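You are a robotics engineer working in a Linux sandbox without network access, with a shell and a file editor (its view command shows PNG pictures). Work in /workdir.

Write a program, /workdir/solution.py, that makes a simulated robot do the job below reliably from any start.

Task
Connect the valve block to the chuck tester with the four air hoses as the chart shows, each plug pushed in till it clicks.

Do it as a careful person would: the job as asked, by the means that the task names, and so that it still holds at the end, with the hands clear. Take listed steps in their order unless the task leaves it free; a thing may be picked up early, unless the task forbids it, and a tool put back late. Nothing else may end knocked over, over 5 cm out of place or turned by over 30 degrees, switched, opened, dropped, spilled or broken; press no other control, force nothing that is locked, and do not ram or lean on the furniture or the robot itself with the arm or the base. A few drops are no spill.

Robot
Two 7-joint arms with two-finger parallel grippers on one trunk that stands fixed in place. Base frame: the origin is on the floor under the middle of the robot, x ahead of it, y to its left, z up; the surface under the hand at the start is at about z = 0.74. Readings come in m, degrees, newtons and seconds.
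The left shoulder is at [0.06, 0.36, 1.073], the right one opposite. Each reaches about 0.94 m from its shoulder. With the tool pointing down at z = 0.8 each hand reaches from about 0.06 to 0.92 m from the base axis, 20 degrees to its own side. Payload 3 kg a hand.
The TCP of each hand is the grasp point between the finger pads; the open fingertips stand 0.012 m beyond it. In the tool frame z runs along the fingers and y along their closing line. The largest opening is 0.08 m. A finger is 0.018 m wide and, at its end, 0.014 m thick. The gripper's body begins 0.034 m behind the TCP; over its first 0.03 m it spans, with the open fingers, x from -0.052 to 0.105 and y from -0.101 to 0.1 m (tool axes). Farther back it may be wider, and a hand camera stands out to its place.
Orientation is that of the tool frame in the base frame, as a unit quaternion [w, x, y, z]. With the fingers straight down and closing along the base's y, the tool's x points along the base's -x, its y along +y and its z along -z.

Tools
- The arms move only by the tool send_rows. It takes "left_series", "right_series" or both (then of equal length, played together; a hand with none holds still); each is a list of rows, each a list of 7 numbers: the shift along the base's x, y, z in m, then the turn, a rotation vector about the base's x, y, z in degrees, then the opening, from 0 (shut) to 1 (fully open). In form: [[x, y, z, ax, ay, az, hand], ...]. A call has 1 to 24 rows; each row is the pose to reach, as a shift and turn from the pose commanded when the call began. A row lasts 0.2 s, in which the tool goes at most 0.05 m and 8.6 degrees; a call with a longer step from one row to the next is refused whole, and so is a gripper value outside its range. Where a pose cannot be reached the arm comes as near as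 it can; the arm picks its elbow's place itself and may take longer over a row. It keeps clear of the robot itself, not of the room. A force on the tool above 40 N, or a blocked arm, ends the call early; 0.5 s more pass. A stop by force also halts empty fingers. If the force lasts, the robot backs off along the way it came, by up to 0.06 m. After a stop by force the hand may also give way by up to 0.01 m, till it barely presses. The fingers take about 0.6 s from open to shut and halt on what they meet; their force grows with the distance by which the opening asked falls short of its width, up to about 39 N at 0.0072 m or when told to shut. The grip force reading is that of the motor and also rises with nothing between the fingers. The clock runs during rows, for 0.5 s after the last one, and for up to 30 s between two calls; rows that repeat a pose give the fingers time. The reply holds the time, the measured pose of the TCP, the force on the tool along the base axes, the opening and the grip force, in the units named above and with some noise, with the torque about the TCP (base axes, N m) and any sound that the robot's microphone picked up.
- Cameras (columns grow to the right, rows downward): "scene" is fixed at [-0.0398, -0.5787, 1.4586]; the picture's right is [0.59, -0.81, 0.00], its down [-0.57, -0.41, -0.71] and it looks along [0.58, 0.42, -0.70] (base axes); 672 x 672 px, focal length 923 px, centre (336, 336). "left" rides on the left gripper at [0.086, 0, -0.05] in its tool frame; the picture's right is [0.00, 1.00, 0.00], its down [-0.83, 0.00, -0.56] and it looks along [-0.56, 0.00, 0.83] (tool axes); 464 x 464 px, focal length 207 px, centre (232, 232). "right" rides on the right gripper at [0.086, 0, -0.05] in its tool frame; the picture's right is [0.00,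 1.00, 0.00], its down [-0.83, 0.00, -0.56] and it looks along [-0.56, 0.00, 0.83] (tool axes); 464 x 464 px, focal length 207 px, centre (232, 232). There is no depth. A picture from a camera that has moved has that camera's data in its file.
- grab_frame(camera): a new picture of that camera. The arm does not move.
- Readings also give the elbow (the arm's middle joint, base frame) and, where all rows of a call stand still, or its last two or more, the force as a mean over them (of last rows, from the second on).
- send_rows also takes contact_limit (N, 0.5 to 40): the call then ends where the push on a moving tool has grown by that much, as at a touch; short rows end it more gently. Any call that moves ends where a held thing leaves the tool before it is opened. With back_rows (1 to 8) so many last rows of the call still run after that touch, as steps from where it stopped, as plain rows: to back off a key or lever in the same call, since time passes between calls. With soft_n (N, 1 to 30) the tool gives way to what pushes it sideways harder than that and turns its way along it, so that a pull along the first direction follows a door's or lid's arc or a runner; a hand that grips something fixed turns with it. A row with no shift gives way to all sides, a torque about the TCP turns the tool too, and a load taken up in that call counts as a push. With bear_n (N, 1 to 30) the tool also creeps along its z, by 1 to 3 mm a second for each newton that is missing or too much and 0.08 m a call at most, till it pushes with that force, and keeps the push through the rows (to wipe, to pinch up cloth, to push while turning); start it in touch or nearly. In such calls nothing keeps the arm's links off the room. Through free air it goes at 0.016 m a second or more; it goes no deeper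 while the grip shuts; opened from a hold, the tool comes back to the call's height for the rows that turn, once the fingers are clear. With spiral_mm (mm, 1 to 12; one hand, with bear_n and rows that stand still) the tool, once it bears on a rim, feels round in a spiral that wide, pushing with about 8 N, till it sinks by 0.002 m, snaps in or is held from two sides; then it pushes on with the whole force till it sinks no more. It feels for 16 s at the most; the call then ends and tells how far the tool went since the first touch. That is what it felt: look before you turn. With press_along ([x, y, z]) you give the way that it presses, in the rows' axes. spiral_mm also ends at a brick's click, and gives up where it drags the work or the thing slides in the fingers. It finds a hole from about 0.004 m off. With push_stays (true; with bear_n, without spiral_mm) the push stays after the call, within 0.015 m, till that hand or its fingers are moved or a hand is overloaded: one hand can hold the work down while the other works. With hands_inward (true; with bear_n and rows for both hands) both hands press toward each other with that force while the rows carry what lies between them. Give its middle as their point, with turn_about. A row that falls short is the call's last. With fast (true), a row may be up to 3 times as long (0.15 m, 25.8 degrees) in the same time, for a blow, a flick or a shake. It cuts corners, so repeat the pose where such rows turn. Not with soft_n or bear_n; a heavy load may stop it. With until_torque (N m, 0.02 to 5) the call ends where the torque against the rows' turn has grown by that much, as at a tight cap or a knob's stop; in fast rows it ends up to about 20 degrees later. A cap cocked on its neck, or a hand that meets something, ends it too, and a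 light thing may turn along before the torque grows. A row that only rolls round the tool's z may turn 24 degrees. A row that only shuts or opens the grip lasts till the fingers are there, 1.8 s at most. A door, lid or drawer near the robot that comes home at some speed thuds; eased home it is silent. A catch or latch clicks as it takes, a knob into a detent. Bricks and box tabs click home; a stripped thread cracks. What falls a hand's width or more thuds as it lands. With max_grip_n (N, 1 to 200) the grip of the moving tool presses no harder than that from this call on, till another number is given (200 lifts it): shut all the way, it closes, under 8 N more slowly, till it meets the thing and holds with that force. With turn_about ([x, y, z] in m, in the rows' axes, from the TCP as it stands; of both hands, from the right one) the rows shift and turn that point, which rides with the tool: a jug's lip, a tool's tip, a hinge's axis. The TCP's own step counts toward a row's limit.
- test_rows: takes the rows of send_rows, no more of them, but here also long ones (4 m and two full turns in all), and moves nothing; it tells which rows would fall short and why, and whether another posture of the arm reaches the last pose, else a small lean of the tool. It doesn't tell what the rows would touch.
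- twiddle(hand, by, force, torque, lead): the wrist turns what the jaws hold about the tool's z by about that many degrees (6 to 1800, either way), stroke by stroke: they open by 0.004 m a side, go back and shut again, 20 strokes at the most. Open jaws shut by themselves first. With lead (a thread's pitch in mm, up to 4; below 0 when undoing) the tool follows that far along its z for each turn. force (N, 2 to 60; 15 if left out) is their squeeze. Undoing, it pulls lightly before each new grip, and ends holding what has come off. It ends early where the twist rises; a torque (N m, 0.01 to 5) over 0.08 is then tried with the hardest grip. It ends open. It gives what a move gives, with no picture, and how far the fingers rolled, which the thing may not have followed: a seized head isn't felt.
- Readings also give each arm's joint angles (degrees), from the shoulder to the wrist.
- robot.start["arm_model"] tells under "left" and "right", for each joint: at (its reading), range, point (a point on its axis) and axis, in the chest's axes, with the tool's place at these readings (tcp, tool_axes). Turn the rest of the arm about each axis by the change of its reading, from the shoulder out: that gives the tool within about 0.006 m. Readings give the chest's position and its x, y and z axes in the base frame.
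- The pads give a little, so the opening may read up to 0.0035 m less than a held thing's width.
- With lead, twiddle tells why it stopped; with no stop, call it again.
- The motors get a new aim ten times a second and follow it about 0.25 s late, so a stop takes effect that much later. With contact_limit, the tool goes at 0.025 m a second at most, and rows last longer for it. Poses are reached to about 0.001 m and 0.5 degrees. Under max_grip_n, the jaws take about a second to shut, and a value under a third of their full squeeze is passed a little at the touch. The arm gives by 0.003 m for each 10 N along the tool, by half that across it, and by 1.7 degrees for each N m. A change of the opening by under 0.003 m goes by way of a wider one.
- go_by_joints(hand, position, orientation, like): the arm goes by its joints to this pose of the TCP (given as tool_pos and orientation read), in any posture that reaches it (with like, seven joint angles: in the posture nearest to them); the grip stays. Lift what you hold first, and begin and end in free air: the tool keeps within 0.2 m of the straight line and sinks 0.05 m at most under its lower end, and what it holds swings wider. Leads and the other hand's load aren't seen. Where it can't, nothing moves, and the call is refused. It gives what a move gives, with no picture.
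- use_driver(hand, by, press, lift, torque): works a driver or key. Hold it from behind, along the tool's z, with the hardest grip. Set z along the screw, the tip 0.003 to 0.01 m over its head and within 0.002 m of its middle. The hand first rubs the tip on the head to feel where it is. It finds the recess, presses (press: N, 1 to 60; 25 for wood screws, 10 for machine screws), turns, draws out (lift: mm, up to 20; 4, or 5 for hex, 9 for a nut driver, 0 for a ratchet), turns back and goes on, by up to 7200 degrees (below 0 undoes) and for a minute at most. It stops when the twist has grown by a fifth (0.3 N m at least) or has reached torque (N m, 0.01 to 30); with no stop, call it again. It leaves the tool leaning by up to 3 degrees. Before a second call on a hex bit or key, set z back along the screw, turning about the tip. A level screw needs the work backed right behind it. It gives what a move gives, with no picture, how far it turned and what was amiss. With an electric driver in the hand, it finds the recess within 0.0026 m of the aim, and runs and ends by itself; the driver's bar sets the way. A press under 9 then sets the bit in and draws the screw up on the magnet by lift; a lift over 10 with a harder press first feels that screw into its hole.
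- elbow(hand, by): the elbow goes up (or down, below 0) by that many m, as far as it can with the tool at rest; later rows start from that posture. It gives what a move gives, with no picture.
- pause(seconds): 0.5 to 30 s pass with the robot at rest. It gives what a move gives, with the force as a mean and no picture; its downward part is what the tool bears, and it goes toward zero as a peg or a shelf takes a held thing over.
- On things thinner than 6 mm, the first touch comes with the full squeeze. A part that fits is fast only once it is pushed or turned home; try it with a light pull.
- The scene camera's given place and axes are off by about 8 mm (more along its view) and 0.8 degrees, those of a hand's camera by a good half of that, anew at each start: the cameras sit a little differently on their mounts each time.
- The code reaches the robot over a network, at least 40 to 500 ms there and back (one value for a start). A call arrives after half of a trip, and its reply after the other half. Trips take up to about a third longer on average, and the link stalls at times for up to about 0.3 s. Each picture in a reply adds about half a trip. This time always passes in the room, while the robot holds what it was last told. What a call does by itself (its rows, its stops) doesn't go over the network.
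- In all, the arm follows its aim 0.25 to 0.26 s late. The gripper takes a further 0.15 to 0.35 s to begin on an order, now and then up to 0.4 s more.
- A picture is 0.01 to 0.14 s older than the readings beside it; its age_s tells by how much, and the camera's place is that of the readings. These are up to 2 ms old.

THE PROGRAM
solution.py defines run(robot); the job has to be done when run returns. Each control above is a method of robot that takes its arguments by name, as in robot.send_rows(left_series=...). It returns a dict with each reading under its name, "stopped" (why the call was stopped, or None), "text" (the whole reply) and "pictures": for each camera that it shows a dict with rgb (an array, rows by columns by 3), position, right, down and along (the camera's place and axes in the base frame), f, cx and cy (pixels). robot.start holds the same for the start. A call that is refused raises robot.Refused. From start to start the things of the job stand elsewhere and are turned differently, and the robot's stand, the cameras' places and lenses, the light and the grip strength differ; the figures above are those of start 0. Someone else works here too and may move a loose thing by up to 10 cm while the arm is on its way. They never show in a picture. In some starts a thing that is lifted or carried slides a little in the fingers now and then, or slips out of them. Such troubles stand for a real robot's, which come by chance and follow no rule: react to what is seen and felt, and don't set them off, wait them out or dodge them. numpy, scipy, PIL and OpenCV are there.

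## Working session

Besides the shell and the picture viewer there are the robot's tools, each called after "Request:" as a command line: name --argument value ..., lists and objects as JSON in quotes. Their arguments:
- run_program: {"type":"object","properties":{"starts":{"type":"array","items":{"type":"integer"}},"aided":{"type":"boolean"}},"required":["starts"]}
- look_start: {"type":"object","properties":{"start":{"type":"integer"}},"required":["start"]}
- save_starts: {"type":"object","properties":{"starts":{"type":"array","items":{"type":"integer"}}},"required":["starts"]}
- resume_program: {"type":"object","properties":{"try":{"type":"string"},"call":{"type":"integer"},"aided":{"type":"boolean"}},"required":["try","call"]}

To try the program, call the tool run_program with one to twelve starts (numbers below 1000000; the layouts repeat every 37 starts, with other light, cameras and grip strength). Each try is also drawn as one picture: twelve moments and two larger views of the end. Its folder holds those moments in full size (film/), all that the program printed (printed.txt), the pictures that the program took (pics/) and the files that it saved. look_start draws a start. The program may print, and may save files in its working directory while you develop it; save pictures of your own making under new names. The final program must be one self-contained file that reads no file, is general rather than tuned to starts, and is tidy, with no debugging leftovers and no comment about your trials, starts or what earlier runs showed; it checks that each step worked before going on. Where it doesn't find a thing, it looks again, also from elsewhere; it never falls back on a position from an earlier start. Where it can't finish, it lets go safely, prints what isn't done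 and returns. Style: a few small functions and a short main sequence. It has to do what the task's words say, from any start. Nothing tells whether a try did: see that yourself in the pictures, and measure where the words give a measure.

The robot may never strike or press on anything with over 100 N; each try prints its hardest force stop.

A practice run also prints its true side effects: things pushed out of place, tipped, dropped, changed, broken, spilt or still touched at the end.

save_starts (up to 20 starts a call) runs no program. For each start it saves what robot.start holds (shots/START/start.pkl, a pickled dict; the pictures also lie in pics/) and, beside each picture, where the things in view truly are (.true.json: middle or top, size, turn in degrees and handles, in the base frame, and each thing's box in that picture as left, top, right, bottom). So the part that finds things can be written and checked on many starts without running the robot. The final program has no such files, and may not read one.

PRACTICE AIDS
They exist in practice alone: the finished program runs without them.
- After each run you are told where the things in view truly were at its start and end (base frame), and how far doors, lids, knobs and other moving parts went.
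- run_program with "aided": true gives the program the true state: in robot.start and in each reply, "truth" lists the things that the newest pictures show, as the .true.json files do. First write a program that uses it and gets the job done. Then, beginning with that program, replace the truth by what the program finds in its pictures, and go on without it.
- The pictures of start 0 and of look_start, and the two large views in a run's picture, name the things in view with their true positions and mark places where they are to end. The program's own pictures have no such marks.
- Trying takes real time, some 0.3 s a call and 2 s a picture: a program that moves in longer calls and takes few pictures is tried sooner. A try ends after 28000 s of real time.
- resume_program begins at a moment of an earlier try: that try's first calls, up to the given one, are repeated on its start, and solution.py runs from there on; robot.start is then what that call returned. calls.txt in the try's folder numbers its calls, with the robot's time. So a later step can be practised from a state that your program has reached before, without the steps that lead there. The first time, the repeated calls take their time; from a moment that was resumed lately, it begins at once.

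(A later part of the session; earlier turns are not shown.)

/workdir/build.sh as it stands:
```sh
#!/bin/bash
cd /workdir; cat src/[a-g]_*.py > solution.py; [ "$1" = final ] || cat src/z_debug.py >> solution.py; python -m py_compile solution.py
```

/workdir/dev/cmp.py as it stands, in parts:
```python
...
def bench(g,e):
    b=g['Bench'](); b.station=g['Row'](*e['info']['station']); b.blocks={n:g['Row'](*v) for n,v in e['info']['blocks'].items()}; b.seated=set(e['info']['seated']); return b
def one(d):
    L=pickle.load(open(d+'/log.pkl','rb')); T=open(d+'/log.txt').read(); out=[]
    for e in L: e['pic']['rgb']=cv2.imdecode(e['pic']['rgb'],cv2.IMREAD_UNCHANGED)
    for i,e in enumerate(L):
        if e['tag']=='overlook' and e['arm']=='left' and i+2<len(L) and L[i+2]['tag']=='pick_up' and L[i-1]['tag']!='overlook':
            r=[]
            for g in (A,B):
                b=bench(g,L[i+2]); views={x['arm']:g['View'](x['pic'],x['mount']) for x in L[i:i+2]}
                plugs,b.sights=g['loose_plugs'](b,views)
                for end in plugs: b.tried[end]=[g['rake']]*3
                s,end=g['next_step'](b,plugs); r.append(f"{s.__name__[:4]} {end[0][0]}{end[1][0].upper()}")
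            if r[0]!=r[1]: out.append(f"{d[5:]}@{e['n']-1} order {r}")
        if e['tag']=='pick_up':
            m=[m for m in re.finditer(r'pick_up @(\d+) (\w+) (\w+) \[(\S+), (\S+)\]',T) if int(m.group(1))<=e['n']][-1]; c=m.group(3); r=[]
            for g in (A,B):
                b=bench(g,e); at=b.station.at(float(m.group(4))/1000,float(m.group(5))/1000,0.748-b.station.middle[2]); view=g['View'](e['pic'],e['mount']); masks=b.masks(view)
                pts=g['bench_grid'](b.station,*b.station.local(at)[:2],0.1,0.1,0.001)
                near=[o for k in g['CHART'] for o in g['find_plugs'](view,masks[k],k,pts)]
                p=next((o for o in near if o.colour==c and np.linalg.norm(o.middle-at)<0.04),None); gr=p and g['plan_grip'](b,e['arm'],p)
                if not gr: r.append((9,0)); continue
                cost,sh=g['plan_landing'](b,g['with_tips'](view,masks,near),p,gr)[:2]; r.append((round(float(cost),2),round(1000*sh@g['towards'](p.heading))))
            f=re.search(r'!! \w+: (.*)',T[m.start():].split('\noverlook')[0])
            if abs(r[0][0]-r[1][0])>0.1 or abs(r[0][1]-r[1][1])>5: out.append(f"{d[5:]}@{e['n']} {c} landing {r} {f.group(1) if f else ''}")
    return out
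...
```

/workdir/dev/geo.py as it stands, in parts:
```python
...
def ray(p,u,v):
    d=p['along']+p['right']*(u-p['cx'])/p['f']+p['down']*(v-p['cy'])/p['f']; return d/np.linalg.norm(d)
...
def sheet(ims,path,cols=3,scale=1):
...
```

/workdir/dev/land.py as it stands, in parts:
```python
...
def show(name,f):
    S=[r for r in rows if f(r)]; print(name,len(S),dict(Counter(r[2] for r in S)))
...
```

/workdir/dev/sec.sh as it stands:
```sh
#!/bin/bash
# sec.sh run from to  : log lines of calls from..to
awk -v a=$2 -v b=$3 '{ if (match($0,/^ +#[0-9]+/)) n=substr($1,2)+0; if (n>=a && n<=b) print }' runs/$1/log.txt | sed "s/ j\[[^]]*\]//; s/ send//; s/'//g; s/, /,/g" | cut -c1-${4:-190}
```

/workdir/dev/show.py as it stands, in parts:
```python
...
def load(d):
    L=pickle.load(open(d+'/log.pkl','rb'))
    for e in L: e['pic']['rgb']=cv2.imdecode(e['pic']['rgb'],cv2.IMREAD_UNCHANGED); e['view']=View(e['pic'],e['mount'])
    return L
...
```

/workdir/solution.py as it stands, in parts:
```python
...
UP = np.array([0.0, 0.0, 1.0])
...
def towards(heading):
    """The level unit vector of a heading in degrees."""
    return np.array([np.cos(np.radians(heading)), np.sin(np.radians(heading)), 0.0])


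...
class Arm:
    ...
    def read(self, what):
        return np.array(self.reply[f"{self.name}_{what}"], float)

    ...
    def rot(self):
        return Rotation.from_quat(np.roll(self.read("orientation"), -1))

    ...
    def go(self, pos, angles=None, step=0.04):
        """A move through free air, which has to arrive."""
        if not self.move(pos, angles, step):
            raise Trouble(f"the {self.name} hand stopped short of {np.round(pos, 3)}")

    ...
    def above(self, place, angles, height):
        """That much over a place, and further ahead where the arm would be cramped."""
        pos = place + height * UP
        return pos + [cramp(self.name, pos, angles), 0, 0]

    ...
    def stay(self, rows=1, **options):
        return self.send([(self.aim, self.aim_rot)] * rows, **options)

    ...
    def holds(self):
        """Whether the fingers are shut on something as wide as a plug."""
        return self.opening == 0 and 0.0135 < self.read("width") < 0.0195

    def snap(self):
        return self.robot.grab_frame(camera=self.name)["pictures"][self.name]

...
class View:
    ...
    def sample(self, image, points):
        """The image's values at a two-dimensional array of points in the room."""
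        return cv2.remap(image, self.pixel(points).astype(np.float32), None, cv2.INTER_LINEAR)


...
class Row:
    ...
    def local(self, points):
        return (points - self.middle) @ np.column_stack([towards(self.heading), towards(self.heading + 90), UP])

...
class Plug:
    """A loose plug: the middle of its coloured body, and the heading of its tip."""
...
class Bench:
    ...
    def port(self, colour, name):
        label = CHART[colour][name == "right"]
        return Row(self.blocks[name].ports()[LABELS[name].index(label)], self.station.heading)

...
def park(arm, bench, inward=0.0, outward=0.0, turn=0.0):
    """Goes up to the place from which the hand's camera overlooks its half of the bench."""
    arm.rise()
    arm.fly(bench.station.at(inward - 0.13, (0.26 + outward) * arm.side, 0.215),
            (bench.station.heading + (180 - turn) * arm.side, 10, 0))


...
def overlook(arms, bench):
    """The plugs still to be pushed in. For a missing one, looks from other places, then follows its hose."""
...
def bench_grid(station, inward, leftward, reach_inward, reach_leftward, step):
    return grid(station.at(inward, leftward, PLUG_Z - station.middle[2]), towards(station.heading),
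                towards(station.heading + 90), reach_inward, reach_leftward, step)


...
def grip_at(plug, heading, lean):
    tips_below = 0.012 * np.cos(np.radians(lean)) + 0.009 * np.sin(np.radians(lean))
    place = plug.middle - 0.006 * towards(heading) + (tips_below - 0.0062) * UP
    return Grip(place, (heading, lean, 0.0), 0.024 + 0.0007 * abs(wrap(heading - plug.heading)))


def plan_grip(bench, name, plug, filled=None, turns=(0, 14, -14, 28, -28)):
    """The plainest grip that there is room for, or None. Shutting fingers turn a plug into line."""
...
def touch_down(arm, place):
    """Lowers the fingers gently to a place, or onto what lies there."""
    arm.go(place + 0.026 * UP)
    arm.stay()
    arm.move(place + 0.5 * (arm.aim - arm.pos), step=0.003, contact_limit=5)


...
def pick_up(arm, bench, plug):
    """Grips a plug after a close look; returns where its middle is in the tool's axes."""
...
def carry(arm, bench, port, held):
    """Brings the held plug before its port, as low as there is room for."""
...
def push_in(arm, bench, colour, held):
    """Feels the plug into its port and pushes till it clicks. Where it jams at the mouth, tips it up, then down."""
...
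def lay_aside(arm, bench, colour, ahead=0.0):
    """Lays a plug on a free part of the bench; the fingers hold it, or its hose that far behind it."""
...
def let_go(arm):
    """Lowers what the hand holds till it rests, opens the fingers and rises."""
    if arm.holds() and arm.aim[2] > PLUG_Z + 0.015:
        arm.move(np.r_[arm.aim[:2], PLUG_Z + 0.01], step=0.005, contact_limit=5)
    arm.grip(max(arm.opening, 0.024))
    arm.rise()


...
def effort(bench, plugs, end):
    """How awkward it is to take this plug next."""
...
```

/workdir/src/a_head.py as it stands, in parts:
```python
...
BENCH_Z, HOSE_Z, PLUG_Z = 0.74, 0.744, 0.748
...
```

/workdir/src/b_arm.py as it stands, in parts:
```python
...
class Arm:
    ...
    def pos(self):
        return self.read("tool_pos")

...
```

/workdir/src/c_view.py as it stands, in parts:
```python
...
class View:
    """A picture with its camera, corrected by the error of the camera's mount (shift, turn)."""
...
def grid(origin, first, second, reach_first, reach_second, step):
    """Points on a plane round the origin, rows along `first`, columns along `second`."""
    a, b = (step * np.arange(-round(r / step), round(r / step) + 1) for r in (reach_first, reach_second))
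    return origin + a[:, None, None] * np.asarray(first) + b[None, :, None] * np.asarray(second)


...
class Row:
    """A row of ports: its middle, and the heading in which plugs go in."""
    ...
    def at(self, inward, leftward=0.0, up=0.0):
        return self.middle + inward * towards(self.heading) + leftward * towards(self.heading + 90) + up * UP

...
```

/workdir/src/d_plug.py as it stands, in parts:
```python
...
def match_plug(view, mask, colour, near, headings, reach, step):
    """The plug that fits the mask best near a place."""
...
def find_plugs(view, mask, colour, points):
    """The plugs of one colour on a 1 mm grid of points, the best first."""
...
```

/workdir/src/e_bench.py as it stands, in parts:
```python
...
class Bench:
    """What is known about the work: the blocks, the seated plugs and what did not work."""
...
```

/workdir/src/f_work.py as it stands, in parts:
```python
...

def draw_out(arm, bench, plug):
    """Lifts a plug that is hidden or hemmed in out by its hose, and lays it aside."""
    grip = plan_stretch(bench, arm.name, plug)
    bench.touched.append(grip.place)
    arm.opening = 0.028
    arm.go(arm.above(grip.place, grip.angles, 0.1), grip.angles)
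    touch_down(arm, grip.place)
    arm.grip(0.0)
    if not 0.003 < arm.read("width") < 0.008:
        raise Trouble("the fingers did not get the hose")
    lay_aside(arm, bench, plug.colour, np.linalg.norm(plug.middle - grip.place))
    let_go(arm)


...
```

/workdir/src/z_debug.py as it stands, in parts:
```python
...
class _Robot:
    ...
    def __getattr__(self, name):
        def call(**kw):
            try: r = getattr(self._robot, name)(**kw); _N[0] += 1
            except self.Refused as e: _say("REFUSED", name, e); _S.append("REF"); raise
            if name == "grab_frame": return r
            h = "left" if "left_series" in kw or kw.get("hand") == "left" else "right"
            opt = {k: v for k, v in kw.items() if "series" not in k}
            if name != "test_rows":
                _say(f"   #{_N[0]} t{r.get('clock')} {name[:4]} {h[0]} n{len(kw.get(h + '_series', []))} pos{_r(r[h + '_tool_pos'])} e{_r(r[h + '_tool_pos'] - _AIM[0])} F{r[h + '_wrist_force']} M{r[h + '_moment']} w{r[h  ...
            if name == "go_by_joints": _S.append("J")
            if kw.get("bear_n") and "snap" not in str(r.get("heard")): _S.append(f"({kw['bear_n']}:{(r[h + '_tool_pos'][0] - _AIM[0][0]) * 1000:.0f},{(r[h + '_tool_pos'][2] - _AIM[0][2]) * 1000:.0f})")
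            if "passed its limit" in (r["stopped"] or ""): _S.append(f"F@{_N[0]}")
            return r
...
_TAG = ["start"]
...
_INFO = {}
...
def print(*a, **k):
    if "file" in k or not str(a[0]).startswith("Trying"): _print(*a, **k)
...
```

View /workdir/v/a.png

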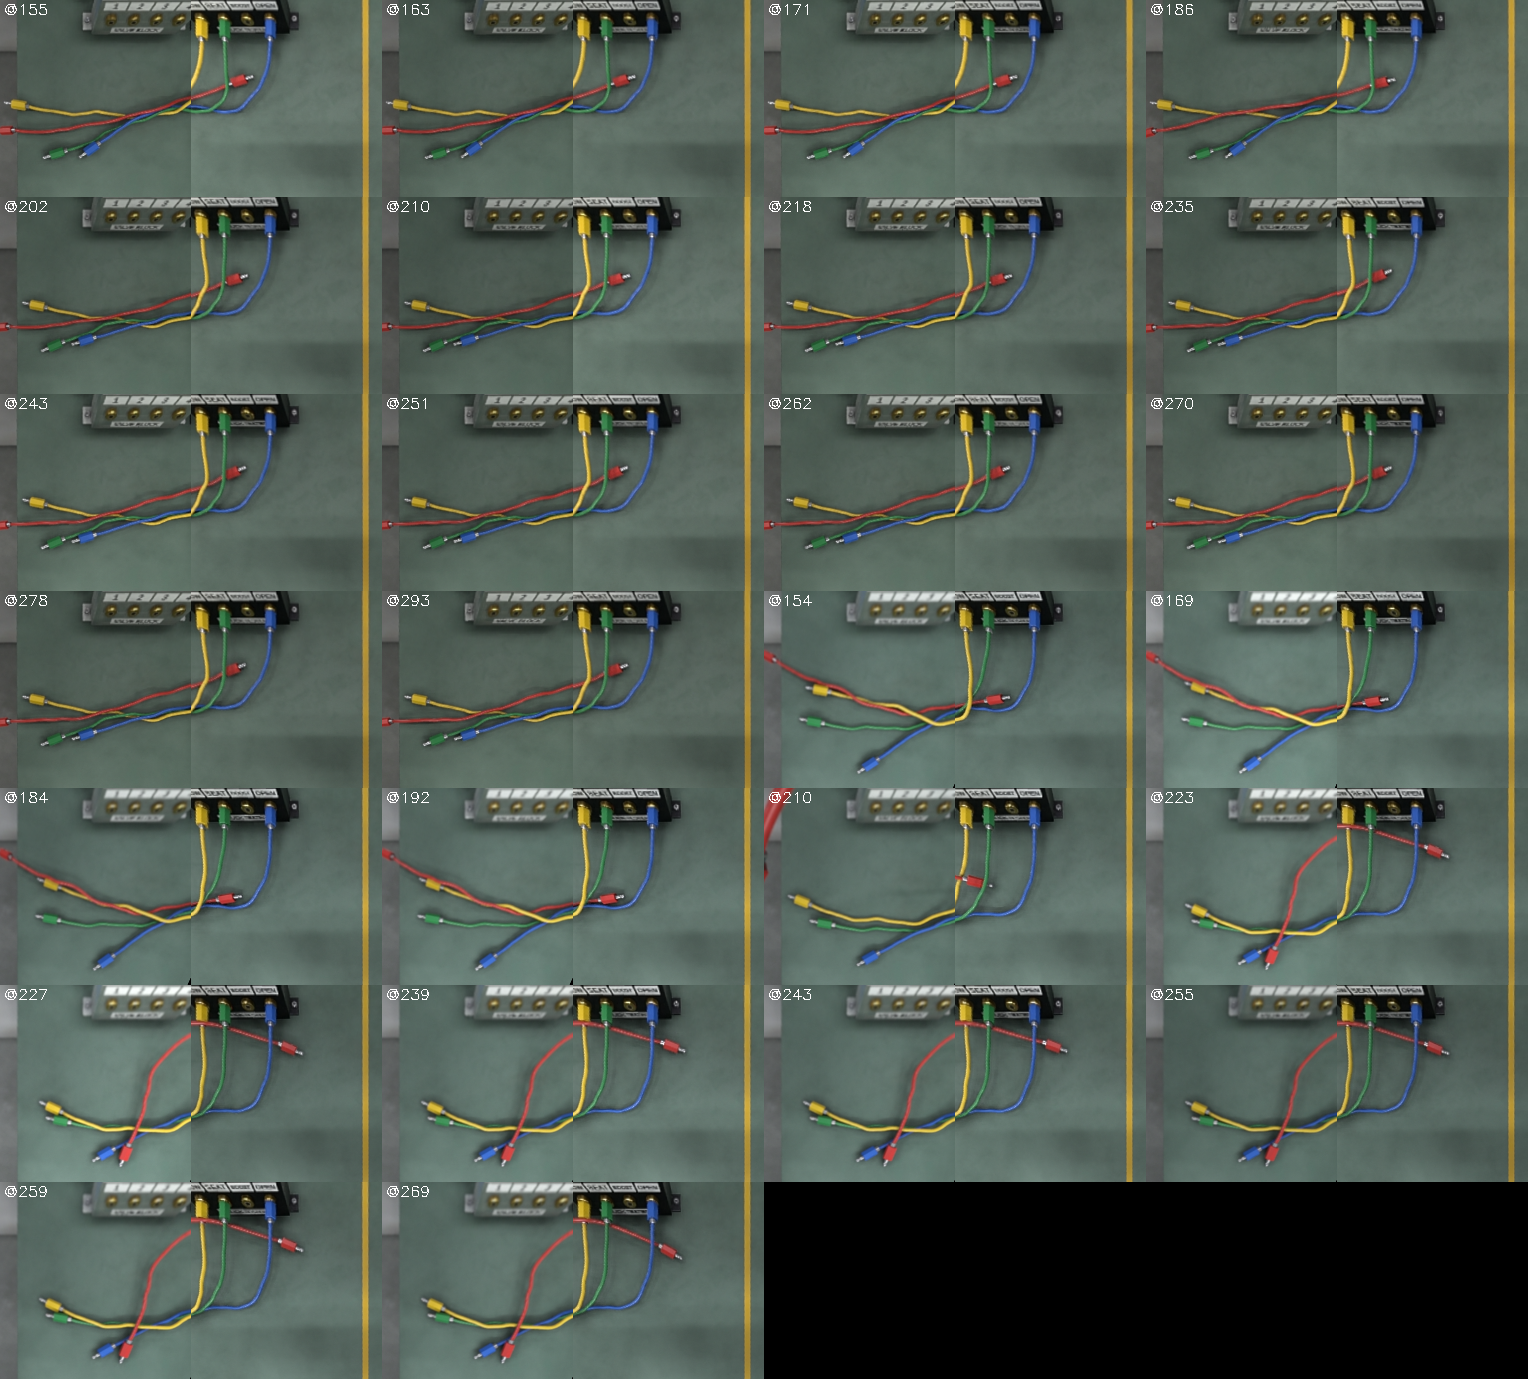

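```bash
cd /workdir; dev/sec.sh 038_start300 174 182 200; dev/sec.sh 038_start321 157 165 200; cat dev/show.py | head -60
```

```text
   #174 t375.4 l n1 pos[433.2,354.3,856.2] e[0.9,-0.3,0.0] F[0.1,0.4,0.3] M[-0.05,0.01,0.0] w0.0799   
   landing 0.0 0
   #176 t377.8 l n1 pos[433.8,357.4,831.2] e[0.5,-0.8,0.0] F[0.0,0.3,-0.5] M[-0.02,-0.01,0.0] w0.0236   
   #177 t379.0 l n2 pos[435.3,358.1,782.4] e[2.0,-0.1,0.2] F[-0.7,0.0,0.1] M[0.02,0.0,0.0] w0.0236   
   #178 t379.9 l n1 pos[435.1,358.1,782.4] e[1.8,-0.1,0.2] F[0.7,0.0,-0.2] M[0.02,-0.01,0.0] w0.0236   
   #179 t382.5 l n9 pos[432.7,357.7,755.7] e[0.3,-0.6,-0.3] F[-0.6,-0.5,-0.3] M[0.0,-0.02,0.01] w0.0236 {contact_limit: 5}  
   #180 t384.3 l n3 pos[432.7,357.7,755.8] e[0.3,-0.6,-0.2] F[0.2,-0.4,-0.1] M[-0.02,0.01,0.03] w0.0   
   #181 t386.1 l n3 pos[432.7,357.7,755.8] e[0.3,-0.6,-0.2] F[0.0,0.9,0.1] M[0.01,-0.02,0.0] w0.028   
!! pick_up: the fingers did not get the plug
!! connect: the fingers did not get the plug
   #182 t387.4 l n3 pos[432.7,357.7,755.8] e[0.3,-0.6,-0.2] F[0.0,-0.1,0.5] M[0.0,-0.03,0.02] w0.028   
   #157 t301.6 l n1 pos[506.2,308.6,855.3] e[-1.7,0.5,-0.9] F[0.7,0.0,-1.1] M[-0.01,-0.01,0.03] w0.0798   
   landing 0.0 0
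   #159 t303.3 l n1 pos[510.2,313.0,830.4] e[-2.1,1.6,-0.8] F[-0.4,0.5,-0.2] M[-0.01,-0.02,-0.02] w0.0236   
   #160 t304.3 l n2 pos[511.0,313.7,785.3] e[-1.3,2.3,3.1] F[0.4,-0.5,0.0] M[0.01,-0.03,-0.04] w0.0236   
   #161 t305.0 l n1 pos[511.0,314.0,785.3] e[-1.3,2.6,3.1] F[0.8,0.5,-0.4] M[0.0,0.02,-0.06] w0.0236   
   #162 t307.6 l n10 pos[513.2,312.3,755.6] e[0.2,2.2,1.0] F[0.0,-0.3,0.6] M[0.0,0.02,-0.02] w0.0236 {contact_limit: 5}  
   #163 t309.2 l n3 pos[513.3,312.4,755.6] e[0.3,2.3,1.0] F[-0.5,0.2,0.0] M[0.04,0.01,-0.01] w0.0   
   #164 t310.7 l n3 pos[513.3,312.3,755.6] e[0.3,2.2,1.0] F[1.0,-0.1,-0.2] M[-0.01,-0.03,-0.02] w0.0281   
!! pick_up: the fingers did not get the plug
!! connect: the fingers did not get the plug
   #165 t311.9 l n3 pos[513.3,312.4,755.7] e[0.3,2.3,1.1] F[0.2,-0.1,-0.5] M[0.02,0.0,0.03] w0.0281   
import sys,pickle; sys.path.insert(0,'dev'); sys.path.insert(0,'.')
import geo,os,numpy as np,cv2
src=''.join(open(f).read() for f in sorted(__import__('glob').glob('src/[a-g]_*.py')))
exec(src)
def load(d):
    L=pickle.load(open(d+'/log.pkl','rb'))
    for e in L: e['pic']['rgb']=cv2.imdecode(e['pic']['rgb'],cv2.IMREAD_UNCHANGED); e['view']=View(e['pic'],e['mount'])
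    return L
def maps(L,step=0.0015):
    O=[e for e in L if e['tag']=='overlook']; ims=[]
    for a,b in zip(O[::2],O[1::2]):
        st=Row(*a['info']['station'])
        im=np.hstack([e['view'].sample(e['view'].rgb,grid(st.at(-0.125,0.19*SIDE[e['arm']],-0.037),[-1,0,0],[0,-1,0],0.195,0.19,step)) for e in (a,b)])
        cv2.putText(im,f"@{a['n']}",(3,14),0,.5,(255,255,255)); ims.append(im)
    return ims
if __name__=='__main__':
    L=load(sys.argv[1]); what=sys.argv[2]
    lo,hi=(int(x) for x in sys.argv[3:5]) if len(sys.argv)>3 else (0,1e9)
    L=[e for e in L if lo<=e['n']<=hi]
    if what=='maps': geo.sheet(maps(L,0.0017),'v/a.png',cols=4)
    else:
        ims=[]
        for e in L:
            if e['tag'] in what.split(','):
                im=e['pic']['rgb'][120:400,92:372].copy(); cv2.putText(im,f"{e['tag']}@{e['n']}",(3,14),0,.5,(255,255,255)); ims.append(im)
        geo.sheet(ims,'v/a.png',cols=6)
```

```bash
cd /workdir; python - <<'E'
s=open('src/z_debug.py').read()
s=s.replace('''            if name == "grab_frame": return r''','''            if name == "grab_frame":
                _INFO["truth"] = [t for t in (r.get("truth") or []) if "plug" in t["name"]]; return r''')
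open('src/z_debug.py','w').write(s)
E
cat > src/t_stereo.py <<'E'

def two_looks(arm, bench, plug):
    grip = plan_grip(bench, arm.name, plug)
    if not grip: return
    arm.opening = 0.08
    sides = [grip.place + s * 0.085 * towards(plug.heading + 90) for s in (1, -1)]
    aside = min(sides, key=lambda p: abs(bench.station.local(p)[0] + 0.13))
    _INFO.update(plug=(plug.colour, plug.middle, plug.heading))
    for tag, p in (("side", aside), ("main", grip.place)):
        arm.go(arm.above(p, grip.angles, 0.1), grip.angles); arm.stay()
        _TAG.append(tag); arm.snap(); _TAG.pop()
def plug_all(arms, bench):
    rng = np.random.default_rng(int(bench.station.middle[0] * 1e7) % 100003)
    for k in range(7):
        plugs = overlook(arms, bench)
        if k in (0, 6):
            for end, plug in plugs.items():
                with suppress(Trouble): two_looks(arms[end[1]], bench, plug)
            for arm in arms.values(): park(arm, bench)
            continue
        ok = [e for e in plugs if plugs[e].score and plan_grip(bench, e[1], plugs[e]) and e not in bench.seated]
        end = min(ok, key=lambda e: effort(bench, plugs, e) + 3 * len(bench.tried[e])); arm = arms[end[1]]; plug = plugs[end]
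        bench.tried[end].append(connect)
        try:
            held = pick_up(arm, bench, plug)
            arm.go(arm.above(arm.aim, (arm.heading, arm.lean), 0.045), step=0.015)
            if k in (1, 3):
                off = arm.rot.inv().apply(-0.0075 * UP)
                carry(arm, bench, bench.port(*end), held + off); push_in(arm, bench, end[0], held + off)
            else:
                view, masks = bench.sights[arm.name]
                pts = bench_grid(bench.station, -0.19, 0.17 * arm.side, 0.05, 0.06, 0.002)
                oth = sum(view.sample(m, pts) for c, m in masks.items() if c != end[0]) > 0.9
                spot = pts[oth][rng.integers(oth.sum())] if oth.any() else pts[10, 10]
                h = bench.station.heading + arm.side * rng.uniform(30, 55)
                g = grip_at(Plug(end[0], spot - rng.choice([0.022, 0.012, 0.0, -0.012]) * towards(h), h, 1), h, arm.lean)
                arm.go(g.place + 0.045 * UP, g.angles, step=0.02); touch_down(arm, g.place + 0.007 * UP); arm.grip(0.024)
        except Trouble as t:
            if arm.holds():
                with suppress(Trouble): lay_aside(arm, bench, end[0])
        let_go(arm); park(arm, bench)
        plugs = overlook(arms, bench)
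        if end in plugs and plugs[end].score and end not in bench.seated:
            with suppress(Trouble): two_looks(arm, bench, plugs[end])
            park(arm, bench)
E
cat src/[a-g]_*.py src/z_debug.py src/t_stereo.py > solution.py; python -m py_compile solution.py
```

```text
(no output)
```

Request:
run_program --starts '[337,343,344,349,362,366]' --aided true

```text
start 337: the program ran to its end; ended at 624 s after 287 calls; force stops 0; side effects: none; picture: runs/039_start337/film.png
truly, at the start (base frame, m): red air hose middle [0.573, -0.091, 0.745]; red hose plug middle [0.545, 0.153, 0.754], turned 20.0 degrees; red hose plug middle [0.598, -0.335, 0.748], turned -177.0 degrees; blue air hose middle [0.4, -0.124, 0.744]; blue hose plug middle [0.396, 0.122, 0.748], turned -165.0 degrees; blue hose plug middle [0.404, -0.369, 0.748], turned -158.0 degrees; yellow air hose middle [0.544, 0.051, 0.744]; yellow hose plug middle [0.535, 0.296, 0.748], turned -159.0 degrees; yellow hose plug middle [0.552, -0.194, 0.748], turned -155.0 degrees; green air hose middle [0.414, 0.028, 0.744]; green hose plug middle [0.392, 0.273, 0.748], turned -169.0 degrees; green hose plug middle [0.434, -0.216, 0.748], turned -160.0 degrees; hose chart middle [0.851, -0.025, 0.873], turned -91.0 degrees; brass height sleeve middle [0.54, -0.51, 0.794], turned -90.0 degrees
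truly, at the end (base frame, m): red air hose middle [0.442, -0.051, 0.744]; red hose plug middle [0.49, 0.187, 0.748], turned 165.0 degrees; red hose plug middle [0.459, -0.292, 0.748], turned -165.0 degrees; blue air hose middle [0.388, -0.141, 0.744]; blue hose plug middle [0.392, 0.105, 0.748], turned 160.0 degrees; blue hose plug middle [0.404, -0.386, 0.748], turned 167.0 degrees; yellow air hose middle [0.459, -0.066, 0.757]; yellow hose plug middle [0.61, 0.08, 0.785], turned -171.0 degrees; yellow hose plug middle [0.435, -0.295, 0.748], turned 177.0 degrees; green air hose middle [0.405, -0.119, 0.744]; green hose plug middle [0.442, 0.121, 0.748], turned 160.0 degrees; green hose plug middle [0.424, -0.362, 0.748], turned -179.0 degrees; brass height sleeve middle [0.54, -0.51, 0.794], turned -90.0 degrees; round anvil middle [0.42, -0.51, 0.757], turned -90.0 degrees; anvil holder middle [0.42, -0.51, 0.747], turned -90.0 degrees
Not plugged in: red in 1, red in BOOST, blue in 2, blue in OPEN, yellow in BLOW, green in 4, green in SEAT.
rR (22:6,5) (22:3,7) (22:-4,6) !push_in@107 rL yL yR gL J

start 343: the program ran to its end; ended at 629 s after 288 calls; force stops 0; side effects: none; picture: runs/039_start343/film.png
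truly, at the start (base frame, m): red air hose middle [0.651, 0.018, 0.744]; red hose plug middle [0.658, 0.263, 0.748], turned -168.0 degrees; red hose plug middle [0.643, -0.227, 0.748], turned -165.0 degrees; blue air hose middle [0.451, -0.091, 0.744]; blue hose plug middle [0.414, 0.152, 0.748], turned -157.0 degrees; blue hose plug middle [0.487, -0.334, 0.748], turned -161.0 degrees; yellow air hose middle [0.546, -0.064, 0.745]; yellow hose plug middle [0.559, 0.181, 0.748], turned 151.0 degrees; yellow hose plug middle [0.51, -0.307, 0.749], turned -105.0 degrees; green air hose middle [0.487, -0.098, 0.744]; green hose plug middle [0.488, 0.142, 0.748], turned 158.0 degrees; green hose plug middle [0.582, -0.311, 0.748], turned -161.0 degrees; hose chart middle [0.887, -0.099, 0.873], turned -92.0 degrees; brass height sleeve middle [0.59, -0.51, 0.794], turned -90.0 degrees
truly, at the end (base frame, m): red air hose middle [0.651, 0.018, 0.744]; red hose plug middle [0.658, 0.263, 0.748], turned -168.0 degrees; red hose plug middle [0.643, -0.227, 0.748], turned -165.0 degrees; blue air hose middle [0.427, 0.017, 0.744]; blue hose plug middle [0.441, 0.256, 0.748], turned 140.0 degrees; blue hose plug middle [0.515, -0.193, 0.749], turned -44.0 degrees; yellow air hose middle [0.447, 0.002, 0.75]; yellow hose plug middle [0.542, 0.228, 0.748], turned -32.0 degrees; yellow hose plug middle [0.382, -0.235, 0.748], turned 170.0 degrees; green air hose middle [0.482, -0.061, 0.744]; green hose plug middle [0.49, 0.18, 0.748], turned 154.0 degrees; green hose plug middle [0.535, -0.298, 0.748], turned 175.0 degrees; brass height sleeve middle [0.59, -0.51, 0.794], turned -90.0 degrees; round anvil middle [0.47, -0.51, 0.757], turned -90.0 degrees; anvil holder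 middle [0.47, -0.51, 0.747], turned -90.0 degrees; hose chart middle [0.887, -0.099, 0.873], turned -92.0 degrees
Not plugged in: red in 1, red in BOOST, blue in 2, blue in OPEN, yellow in 3, yellow in BLOW, green in 4, green in SEAT.
yL (22:12,6) (30:0,4) (30:2,8) (30:-3,5) !push_in@107 yR+35 gR !carry@171 bR gL+50

start 344: the program ran to its end; ended at 600 s after 319 calls; force stops 0; side effects: none; picture: runs/039_start344/film.png
truly, at the start (base frame, m): red air hose middle [0.462, -0.076, 0.746]; red hose plug middle [0.397, 0.15, 0.749], turned -57.0 degrees; red hose plug middle [0.457, -0.319, 0.748], turned -121.0 degrees; blue air hose middle [0.306, 0.057, 0.744]; blue hose plug middle [0.332, 0.301, 0.748], turned -173.0 degrees; blue hose plug middle [0.281, -0.187, 0.748], turned -176.0 degrees; yellow air hose middle [0.495, 0.087, 0.746]; yellow hose plug middle [0.506, 0.33, 0.748], turned -20.0 degrees; yellow hose plug middle [0.533, -0.149, 0.749], turned -69.0 degrees; green air hose middle [0.454, 0.016, 0.744]; green hose plug middle [0.485, 0.259, 0.748], turned 169.0 degrees; green hose plug middle [0.409, -0.225, 0.748], turned 167.0 degrees; hose chart middle [0.773, 0.026, 0.873], turned -99.0 degrees
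truly, at the end (base frame, m): red air hose middle [0.41, 0.012, 0.748]; red hose plug middle [0.379, 0.254, 0.749], turned -116.0 degrees; red hose plug middle [0.434, -0.232, 0.748], turned -81.0 degrees; blue air hose middle [0.324, 0.031, 0.744]; blue hose plug middle [0.405, 0.248, 0.748], turned 45.0 degrees; blue hose plug middle [0.377, -0.19, 0.748], turned 170.0 degrees; yellow air hose middle [0.389, 0.167, 0.75]; yellow hose plug middle [0.414, 0.393, 0.748], turned -35.0 degrees; yellow hose plug middle [0.447, -0.068, 0.749], turned -152.0 degrees; green air hose middle [0.45, -0.002, 0.744]; green hose plug middle [0.495, 0.239, 0.748], turned 180.0 degrees; green hose plug middle [0.4, -0.242, 0.748], turned 159.0 degrees; brass height sleeve middle [0.49, -0.46, 0.794], turned -90.0 degrees; round anvil middle [0.37, -0.46, 0.757], turned -90.0 degrees; anvil holder middle [0.37, -0.46, 0.747], turned -90.0 degrees; hose chart middle [0.773, 0.026, 0.873], turned -99.0 degrees
Not plugged in: red in 1, red in BOOST, blue in 2, blue in OPEN, yellow in 3, yellow in BLOW, green in 4, green in SEAT.
yL (22:14,6) (30:2,1) (30:5,7) !push_in@112 rR bR (22:11,5) (30:1,6) (30:5,-3) !push_in@182 bL rL+50

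start 349: the program ran to its end; ended at 587 s after 280 calls; force stops 0; side effects: none; picture: runs/039_start349/film.png
truly, at the start (base frame, m): red air hose middle [0.46, 0.008, 0.745]; red hose plug middle [0.42, 0.25, 0.748], turned -170.0 degrees; red hose plug middle [0.501, -0.235, 0.749], turned -82.0 degrees; blue air hose middle [0.32, -0.097, 0.744]; blue hose plug middle [0.314, 0.147, 0.748], turned 154.0 degrees; blue hose plug middle [0.355, -0.34, 0.748], turned -179.0 degrees; yellow air hose middle [0.503, -0.117, 0.744]; yellow hose plug middle [0.538, 0.125, 0.748], turned 170.0 degrees; yellow hose plug middle [0.508, -0.36, 0.748], turned -177.0 degrees; green air hose middle [0.35, -0.107, 0.745]; green hose plug middle [0.392, 0.134, 0.748], turned 177.0 degrees; green hose plug middle [0.291, -0.345, 0.748], turned -44.0 degrees; hose chart middle [0.788, -0.179, 0.873], turned -101.0 degrees; brass height sleeve middle [0.49, -0.56, 0.794], turned -90.0 degrees
truly, at the end (base frame, m): red air hose middle [0.409, -0.111, 0.747]; red hose plug middle [0.353, 0.12, 0.748], turned -92.0 degrees; red hose plug middle [0.545, -0.31, 0.748], turned -155.0 degrees; blue air hose middle [0.352, -0.081, 0.744]; blue hose plug middle [0.403, 0.158, 0.748], turned 161.0 degrees; blue hose plug middle [0.348, -0.324, 0.748], turned -178.0 degrees; yellow air hose middle [0.445, -0.058, 0.744]; yellow hose plug middle [0.547, 0.162, 0.748], turned 142.0 degrees; yellow hose plug middle [0.421, -0.292, 0.748], turned 171.0 degrees; green air hose middle [0.367, -0.07, 0.757]; green hose plug middle [0.56, -0.01, 0.785], turned 123.0 degrees; green hose plug middle [0.358, -0.244, 0.749], turned -115.0 degrees; brass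 height sleeve middle [0.49, -0.56, 0.794], turned -90.0 degrees; round anvil middle [0.37, -0.56, 0.757], turned -90.0 degrees; anvil holder middle [0.37, -0.56, 0.747], turned -90.0 degrees; hose chart middle [0.788, -0.179, 0.873], turned -101.0 degrees
Not plugged in: red in 1, red in BOOST, blue in 2, blue in OPEN, yellow in 3, yellow in BLOW, green in SEAT.
gL bL yR (22:10,6) (22:4,2) (30:2,3) (30:-6,6) !push_in@161 gR rL J

start 362: the program ran to its end; ended at 540 s after 323 calls; force stops 0; side effects: none; picture: runs/039_start362/film.png
truly, at the start (base frame, m): red air hose middle [0.435, -0.002, 0.745]; red hose plug middle [0.435, 0.241, 0.748], turned -175.0 degrees; red hose plug middle [0.503, -0.23, 0.749], turned -59.0 degrees; blue air hose middle [0.32, -0.036, 0.744]; blue hose plug middle [0.319, 0.21, 0.748], turned -167.0 degrees; blue hose plug middle [0.321, -0.281, 0.748], turned -170.0 degrees; yellow air hose middle [0.488, -0.068, 0.744]; yellow hose plug middle [0.489, 0.178, 0.748], turned 173.0 degrees; yellow hose plug middle [0.485, -0.314, 0.748], turned -161.0 degrees; green air hose middle [0.437, -0.134, 0.744]; green hose plug middle [0.477, 0.107, 0.748], turned 53.0 degrees; green hose plug middle [0.404, -0.375, 0.748], turned -168.0 degrees; brass height sleeve middle [0.49, -0.56, 0.794], turned -90.0 degrees; hose chart middle [0.772, -0.078, 0.873], turned -83.0 degrees
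truly, at the end (base frame, m): red air hose middle [0.474, -0.015, 0.746]; red hose plug middle [0.432, 0.227, 0.748], turned -174.0 degrees; red hose plug middle [0.51, -0.258, 0.748], turned -173.0 degrees; blue air hose middle [0.338, -0.006, 0.752]; blue hose plug middle [0.56, 0.07, 0.785], turned -107.0 degrees; blue hose plug middle [0.176, -0.09, 0.627], turned -151.0 degrees; yellow air hose middle [0.456, -0.047, 0.744]; yellow hose plug middle [0.517, 0.189, 0.748], turned 157.0 degrees; yellow hose plug middle [0.451, -0.287, 0.748], turned 166.0 degrees; green air hose middle [0.473, -0.323, 0.747]; green hose plug middle [0.401, -0.11, 0.748], turned -145.0 degrees; green hose plug middle [0.414, -0.4, 0.749], turned -149.0 degrees; brass height sleeve middle [0.49, -0.56, 0.794], turned -90.0 degrees; round anvil middle [0.37, -0.56, 0.757], turned -90.0 degrees; anvil holder middle [0.37, -0.56, 0.747], turned -90.0 degrees; hose chart middle [0.772, -0.078, 0.873], turned -83.0 degrees
Not plugged in: red in 1, red in BOOST, blue in OPEN, yellow in 3, yellow in BLOW, green in 4, green in SEAT.
yR (22:11,5) (30:1,6) (30:5,1) !push_in@111 bR bL gR J gL !pick_up@250

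start 366: the program ran to its end; ended at 585 s after 259 calls; force stops 0; side effects: none; picture: runs/039_start366/film.png
truly, at the start (base frame, m): red air hose middle [0.535, -0.153, 0.744]; red hose plug middle [0.548, 0.092, 0.748], turned 172.0 degrees; red hose plug middle [0.522, -0.398, 0.748], turned 98.0 degrees; blue air hose middle [0.336, -0.166, 0.744]; blue hose plug middle [0.288, 0.075, 0.748], turned -159.0 degrees; blue hose plug middle [0.383, -0.407, 0.748], turned 165.0 degrees; yellow air hose middle [0.477, -0.08, 0.744]; yellow hose plug middle [0.502, 0.165, 0.748], turned 174.0 degrees; yellow hose plug middle [0.451, -0.324, 0.748], turned 85.0 degrees; green air hose middle [0.392, -0.113, 0.745]; green hose plug middle [0.34, 0.123, 0.748], turned -178.0 degrees; green hose plug middle [0.513, -0.32, 0.751], turned -34.0 degrees; hose chart middle [0.818, -0.135, 0.873], turned -89.0 degrees; brass height sleeve middle [0.49, -0.56, 0.794], turned -90.0 degrees
truly, at the end (base frame, m): red air hose middle [0.427, 0.02, 0.749]; red hose plug middle [0.605, 0.177, 0.748], turned 145.0 degrees; red hose plug middle [0.301, -0.152, 0.749], turned 2.0 degrees; blue air hose middle [0.307, -0.161, 0.744]; blue hose plug middle [0.339, 0.072, 0.748], turned -32.0 degrees; blue hose plug middle [0.367, -0.395, 0.748], turned -166.0 degrees; yellow air hose middle [0.435, -0.083, 0.744]; yellow hose plug middle [0.53, 0.14, 0.748], turned 159.0 degrees; yellow hose plug middle [0.411, -0.315, 0.748], turned -170.0 degrees; green air hose middle [0.362, -0.059, 0.757]; green hose plug middle [0.56, -0.009, 0.785], turned -16.0 degrees; green hose plug middle [0.314, -0.245, 0.748], turned -68.0 degrees; brass height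 sleeve middle [0.49, -0.56, 0.794], turned -90.0 degrees; round anvil middle [0.37, -0.56, 0.757], turned -90.0 degrees; anvil holder middle [0.37, -0.56, 0.747], turned -90.0 degrees
Not plugged in: red in 1, red in BOOST, blue in 2, blue in OPEN, yellow in 3, yellow in BLOW, green in SEAT.
gL rR yR+30 (22:11,5) (22:2,7) (30:-0,6) (30:-3,5) !push_in@162 gR bL
```

```bash
cd /workdir; cat > dev/stereo.py <<'E'
import sys,glob; sys.path.insert(0,'dev')
exec(open('dev/show.py').read().split("if __name__")[0])
D=[]
for d in sorted(glob.glob('runs/039_start*')):
    L=load(d)
    for a,b in zip(L,L[1:]):
        if a['tag']=='side' and b['tag']=='main':
            bench=Bench(); i=b['info']; bench.station=Row(*i['station']); bench.blocks={n:Row(*v) for n,v in i['blocks'].items()}; bench.seated=set(i['seated'])
            c,mid,h=i['plug']; ms=bench.masks(b['view']); ma=bench.masks(a['view'])
            P=[p for p in find_plugs(b['view'],ms[c],c,bench_grid(bench.station,*bench.station.local(mid)[:2],0.06,0.06,0.001)) if np.linalg.norm(p.middle-mid)<0.04]
            if not P: continue
            p=P[0]; T=[t for t in i['truth'] if t['name'].startswith(c)]
            t=min(T,key=lambda t:np.linalg.norm(np.array(t['centre'])-p.middle))
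            D.append(dict(run=d[14:],n=b['n'],plug=(c,p.middle,p.heading,p.score),pics=(b['pic'],a['pic']),mount=b['mount'],masks=(ms,ma),t=t))
pickle.dump(D,open('dev/stereo.pkl','wb')); print(len(D))
E
python dev/stereo.py; cat > dev/st2.py <<'E'
import sys,glob; sys.path.insert(0,'dev')
exec(open('dev/show.py').read().split("if __name__")[0])
D=pickle.load(open('dev/stereo.pkl','rb'))
def planes(p,views,masks):
    q=match_plug(views[1],masks[1][p.colour],p.colour,p.middle,p.heading+np.arange(-20,21),0.012,0.0004)
    n=np.cross(q.middle-views[1].pos,towards(q.heading))
    r,f=(views[0].pos+ray*((views[1].pos-views[0].pos)@n)/(ray@n) for ray in (p.at(-0.015)-views[0].pos,p.at(0.015)-views[0].pos))
    return ((r+f)[2]/2-PLUG_Z)*1000,np.degrees(np.arctan((f-r)[2]/0.03)),q.score
def cent(p,views,masks):
    pts=grid(p.middle,towards(p.heading),towards(p.heading+90),0.010,0.022,0.0004)
    ahead,aside,_=Row(p.middle,p.heading).local(pts).transpose(2,0,1)
    S=[v.sample(m[p.colour],pts) for v,m in zip(views,masks)]
    W=[s.sum(1)*0.4 for s in S]; C=[(s*aside).sum(1)/np.maximum(s.sum(1),1e-3) for s in S]
    sl=[(lambda l:l[1]/l[2])(Row(p.middle,p.heading).local(v.pos)) for v in views]
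    z=(C[0]-C[1])/(sl[1]-sl[0])
    k,z0=np.polyfit(ahead[:,0],z,1)
    return z0*1000,np.degrees(np.arctan(k)),np.std(z-k*ahead[:,0])*1000,W[0].min(),W[1].min(),W[1].max()
R=[]
for e in D:
    p=Plug(*e['plug']); V=[View(x,e['mount']) for x in e['pics']]
    a=planes(p,V,e['masks']); b=cent(p,V,e['masks']); t=e['t']
    R.append([t['centre'][2]*1000-748,t['tilt']-90,*a,*b])
    if abs(t['tilt']-90)>1 or t['centre'][2]>0.7485 or abs(a[1])>5 or abs(b[1])>3 or abs(b[0])>1.5: print(e['run'],e['n'],p.colour[:3],f"s{p.score:.2f}",np.round(R[-1][:2]),np.round(a,1),np.round(b,1))
R=np.array(R); F=R[(abs(R[:,1])<=1)&(R[:,0]<0.5)]; np.set_printoptions(suppress=True,linewidth=150)
print(len(F),F.mean(0).round(2),F.std(0).round(2),sep='\n')
E
python dev/st2.py
```

```text
91
337 64 blu s0.95 [0. 0.] [0. 0. 1.] [-0.7 -4.1  0.3 16.2 16.7 19.4]
337 70 yel s0.93 [0. 0.] [-1.8  2.2  0.9] [-1.1  3.9  0.4 19.  19.  20.2]
337 82 gre s0.95 [0. 0.] [-0.9  2.3  0.7] [-3.9  0.9  0.3 18.3 12.5 14.1]
337 125 red s0.95 [ 0. -2.] [ 0.9 -2.2  0.9] [ 0.2 -3.3  0.5 18.1 18.5 20. ]
337 151 red s0.95 [0. 0.] [-2.7  2.3  1. ] [-2.1 -0.5  0.3 18.4 18.5 19.2]
337 205 yel s0.87 [13.  4.] [15.7 11.2  0.8] [16.  -1.3  0.5 18.6 21.2 23. ]
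337 247 red s0.95 [0. 0.] [-1.8  2.3  1. ] [-1.5  1.5  0.6 18.9 18.  19.3]
337 265 blu s0.94 [0. 0.] [0.9 2.2 0.9] [ 0.9 -4.   0.4 18.7 17.9 19.4]
337 271 yel s0.94 [0. 0.] [0.9 4.4 0.9] [ 1.3  3.8  0.5 19.1 19.  20.6]
337 283 gre s0.94 [0. 0.] [-0.9  2.2  0.6] [-6.5  5.2  1.3 15.5  8.9 12.1]
343 52 blu s0.96 [0. 0.] [-0.9  2.1  0.9] [-1.6  0.8  0.2 18.7 19.2 20.1]
343 64 yel s0.97 [0. 0.] [-1.7  2.1  1. ] [-1.7 -2.   0.3 19.1 19.6 20.1]
343 70 yel s0.95 [ 1. -5.] [-0.  -2.2  0.9] [-0.1 -3.7  0.2 18.9 18.6 19.7]
343 126 yel s0.95 [0. 0.] [-1.8  2.2  1. ] [-1.8 -0.3  0.3 19.  18.7 19.6]
343 213 blu s0.94 [ 0. -4.] [ 0.9 -2.1  0.9] [ 0.7 -4.5  0.7 18.2 19.  20.8]
343 244 gre s0.95 [0. 0.] [-1.7  2.1  0.9] [-2.1 -3.9  0.4 18.9 16.4 19.2]
343 260 blu s0.96 [ 1. -4.] [-0.  -2.2  0.9] [-0.1 -4.4  0.4 18.2 19.  20.7]
343 278 gre s0.95 [0. 0.] [-2.6  2.2  0.9] [-2.6 -4.6  0.5 18.8 16.2 19.1]
343 284 gre s0.95 [0. 0.] [-1.8  0.   0.8] [-3.3  3.2  0.5 18.7 14.  18.2]
344 52 red s0.95 [ 1. -4.] [-0.9 -4.6  1. ] [-1.1 -4.5  0.3 18.6 19.1 19.7]
344 64 blu s0.96 [0. 0.] [-2.1  2.6  0.9] [-2.4 -1.4  0.3 18.7 19.1 19.8]
344 82 gre s0.93 [0. 0.] [-2.9  0.   1. ] [-3.2  0.2  0.4 17.2 16.9 19.4]
344 88 gre s0.96 [0. 0.] [0.9 2.2 0.8] [-1.8 -0.1  0.5 18.6 13.9 15.5]
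344 131 yel s0.95 [1. 1.] [-0.   4.5  0.9] [ 0.3  2.2  0.3 19.3 20.5 21.6]
344 201 blu s0.95 [0. 0.] [-0.9  0.   1. ] [-0.6 -3.1  0.3 18.3 18.9 19.8]
344 232 blu s0.95 [9. 6.] [10.4 10.2  0.9] [10.2  8.4  0.6 17.2 18.2 21.2]
344 263 red s0.83 [ 1. -6.] [  2.7 -13.1   0.9] [  2.2 -19.3   0.9  14.5  17.7  19.5]
344 273 red s0.83 [ 1. -6.] [ 1.8 -8.9  0.9] [  1.9 -18.2   0.7  14.   17.5  19.9]
344 297 yel s0.95 [0. 0.] [-1.9  0.   1. ] [-1.9 -1.4  0.5 18.8 18.1 20.6]
344 303 yel s0.95 [ 1. -5.] [ 1.8 -4.3  1. ] [ 1.8 -2.8  0.7 19.4 18.8 20.5]
344 309 gre s0.92 [0. 0.] [-2.   2.5  0.9] [-2.  -0.3  0.3 18.7 19.3 20.3]
344 315 gre s0.95 [0. 0.] [-0.9  0.   0.7] [-4.1 -2.5  0.6 18.6 11.5 13.2]
349 52 red s0.96 [0. 0.] [-0.9 -0.   0.9] [-1.5 -1.3  0.2 18.6 18.6 19.4]
349 76 gre s0.94 [0. 0.] [-1.8  0.   0.9] [-1.7  0.5  0.3 19.4 18.3 19.4]
349 82 gre s0.93 [0. 0.] [-2.2 -0.   0.7] [-5.8 -4.9  1.1 19.2 12.2 14.1]
349 138 blu s0.94 [1. 1.] [-0.   2.3  1. ] [-0.3  1.2  0.4 18.8 18.6 19.7]
349 180 yel s0.96 [0. 0.] [-0.   2.2  1. ] [-0.9 -4.   0.2 17.8 18.8 20. ]
349 210 gre s0.92 [6. 0.] [6.  2.1 0.9] [ 5.4  1.2  0.7 17.  17.9 19.8]
349 268 yel s0.96 [0. 0.] [-0.9  2.2  1. ] [-0.8 -3.9  0.2 18.6 18.7 19.6]
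349 274 gre s0.92 [ 1. -3.] [ 0.9 -2.2  0.9] [ 0.7  0.1  1.1 17.1 17.2 21.4]
362 52 red s0.96 [0. 0.] [-1.8  0.   1. ] [-1.8  0.9  0.2 18.4 18.4 19.7]
362 58 red s0.94 [ 1. -4.] [0.  0.  0.9] [ 0.7 -1.1  0.7 17.7 18.4 19.7]
362 64 blu s0.96 [0. 0.] [-1.8  2.2  1. ] [-1.9  0.4  0.2 18.7 19.  19.9]
362 76 yel s0.96 [0. 0.] [-1.8  0.   1. ] [-1.6 -2.2  0.4 18.2 18.5 20.2]
362 82 gre s0.93 [0. 0.] [-2.   4.9  0.9] [-3.   5.   0.5 16.4 16.1 18.4]
362 88 gre s0.96 [0. 0.] [-3.4  0.   0.6] [-9.9  1.   0.3 18.6  8.5  9.3]
362 130 yel s0.95 [ 0. -1.] [-0.9 -0.   0.9] [-1.6 -2.8  0.4 18.1 18.9 20.1]
362 160 blu s0.94 [6. 5.] [5.8 8.  0.9] [ 5.5  6.   0.4 18.4 19.9 21.2]
362 306 red s0.94 [0. 0.] [-2.7  0.   0.9] [-2.4 -2.3  0.3 18.3 18.6 19.6]
366 58 blu s0.95 [0. 0.] [-1.8  2.3  0.9] [-2.3 -2.1  0.3 19.3 19.1 19.9]
366 76 gre s0.95 [0. 0.] [-2.6  4.4  0.9] [-2.2  4.2  0.4 18.8 18.1 19.4]
366 82 gre s0.94 [ 3. -2.] [1.1 2.7 0.9] [ 1.2  0.7  0.5 17.6 18.1 19.6]
366 211 gre s0.95 [ 1. -4.] [1.8 0.  0.9] [ 1.   1.9  0.8 17.6 16.3 18.5]
366 251 red s0.99 [1. 1.] [3.6 6.6 1. ] [ 3.5  1.2  0.5 17.6 19.3 20.5]
72
[ 0.   -0.06 -1.09  1.47  0.92 -1.49 -0.38  0.38 18.58 17.87 19.27]
[0.   0.23 0.93 1.52 0.08 1.62 2.25 0.18 0.71 2.27 2.03]
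```

```bash
cd /workdir; cat > dev/miss.py <<'E'
import sys,glob,re; sys.path.insert(0,'dev')
exec(open('dev/show.py').read().split("if __name__")[0])
ims=[]
for d in sorted(sum((glob.glob(a) for a in sys.argv[1:]),[])):
    T=open(d+'/log.txt').read(); L=None
    for m in re.finditer(r'^draw_out @(\d+) (\w+) (\w+)',T,re.M):
        part=T[m.start():].split('\noverlook')[0]; g=re.search(r'#(\d+) .* n3 pos\[(.*?)\].* F(\[.*?\]).* w(0\.0\d*) ',part)
        f=re.search(r'!! \w+: (.*)',part)
        if not g or float(g.group(4))>0.02: print(d[5:],m.group(1),f and f.group(1)); continue
        L=L or load(d); pos=np.array(eval(g.group(2)))/1000
        es=[e for e in L if e['n']<=int(g.group(1)) and e['arm']==m.group(2)]
        c=[e for e in es if e['tag']=='draw_out' and e['n']>int(m.group(1))]
        e=c[-1] if c else [e for e in es if e['tag']=='overlook' and abs(e['pos'][2]-1.0)<0.02 and abs(Row(*e['info']['station']).local(e['pos'])[0]+0.13)<0.02][-1]
        v=e['view']; im=v.sample(v.rgb,grid(np.r_[pos[:2],HOSE_Z],[-1,0,0],[0,-1,0],0.09,0.09,0.0007)); k=im.shape[0]//2
        cv2.circle(im,(k,k),4,(255,255,255),1); cv2.putText(im,f"{d[14:]}@{m.group(1)} {m.group(3)} z{pos[2]*1000:.0f} w{float(g.group(4))*1000:.1f}",(3,14),0,.42,(255,255,255)); ims.append(im)
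geo.sheet(ims,'v/a.png',cols=6)
E
python dev/miss.py 'runs/038_start*'
```

```text
038_start315 217 the right hand stopped short of [ 0.418 -0.06   0.856]
038_start321 224 no part of the red hose lies free
038_start321 240 no part of the red hose lies free
038_start321 256 no part of the red hose lies free
038_start324 255 no part of the blue hose lies free
038_start324 277 no part of the blue hose lies free
038_start324 299 no part of the blue hose lies free
```

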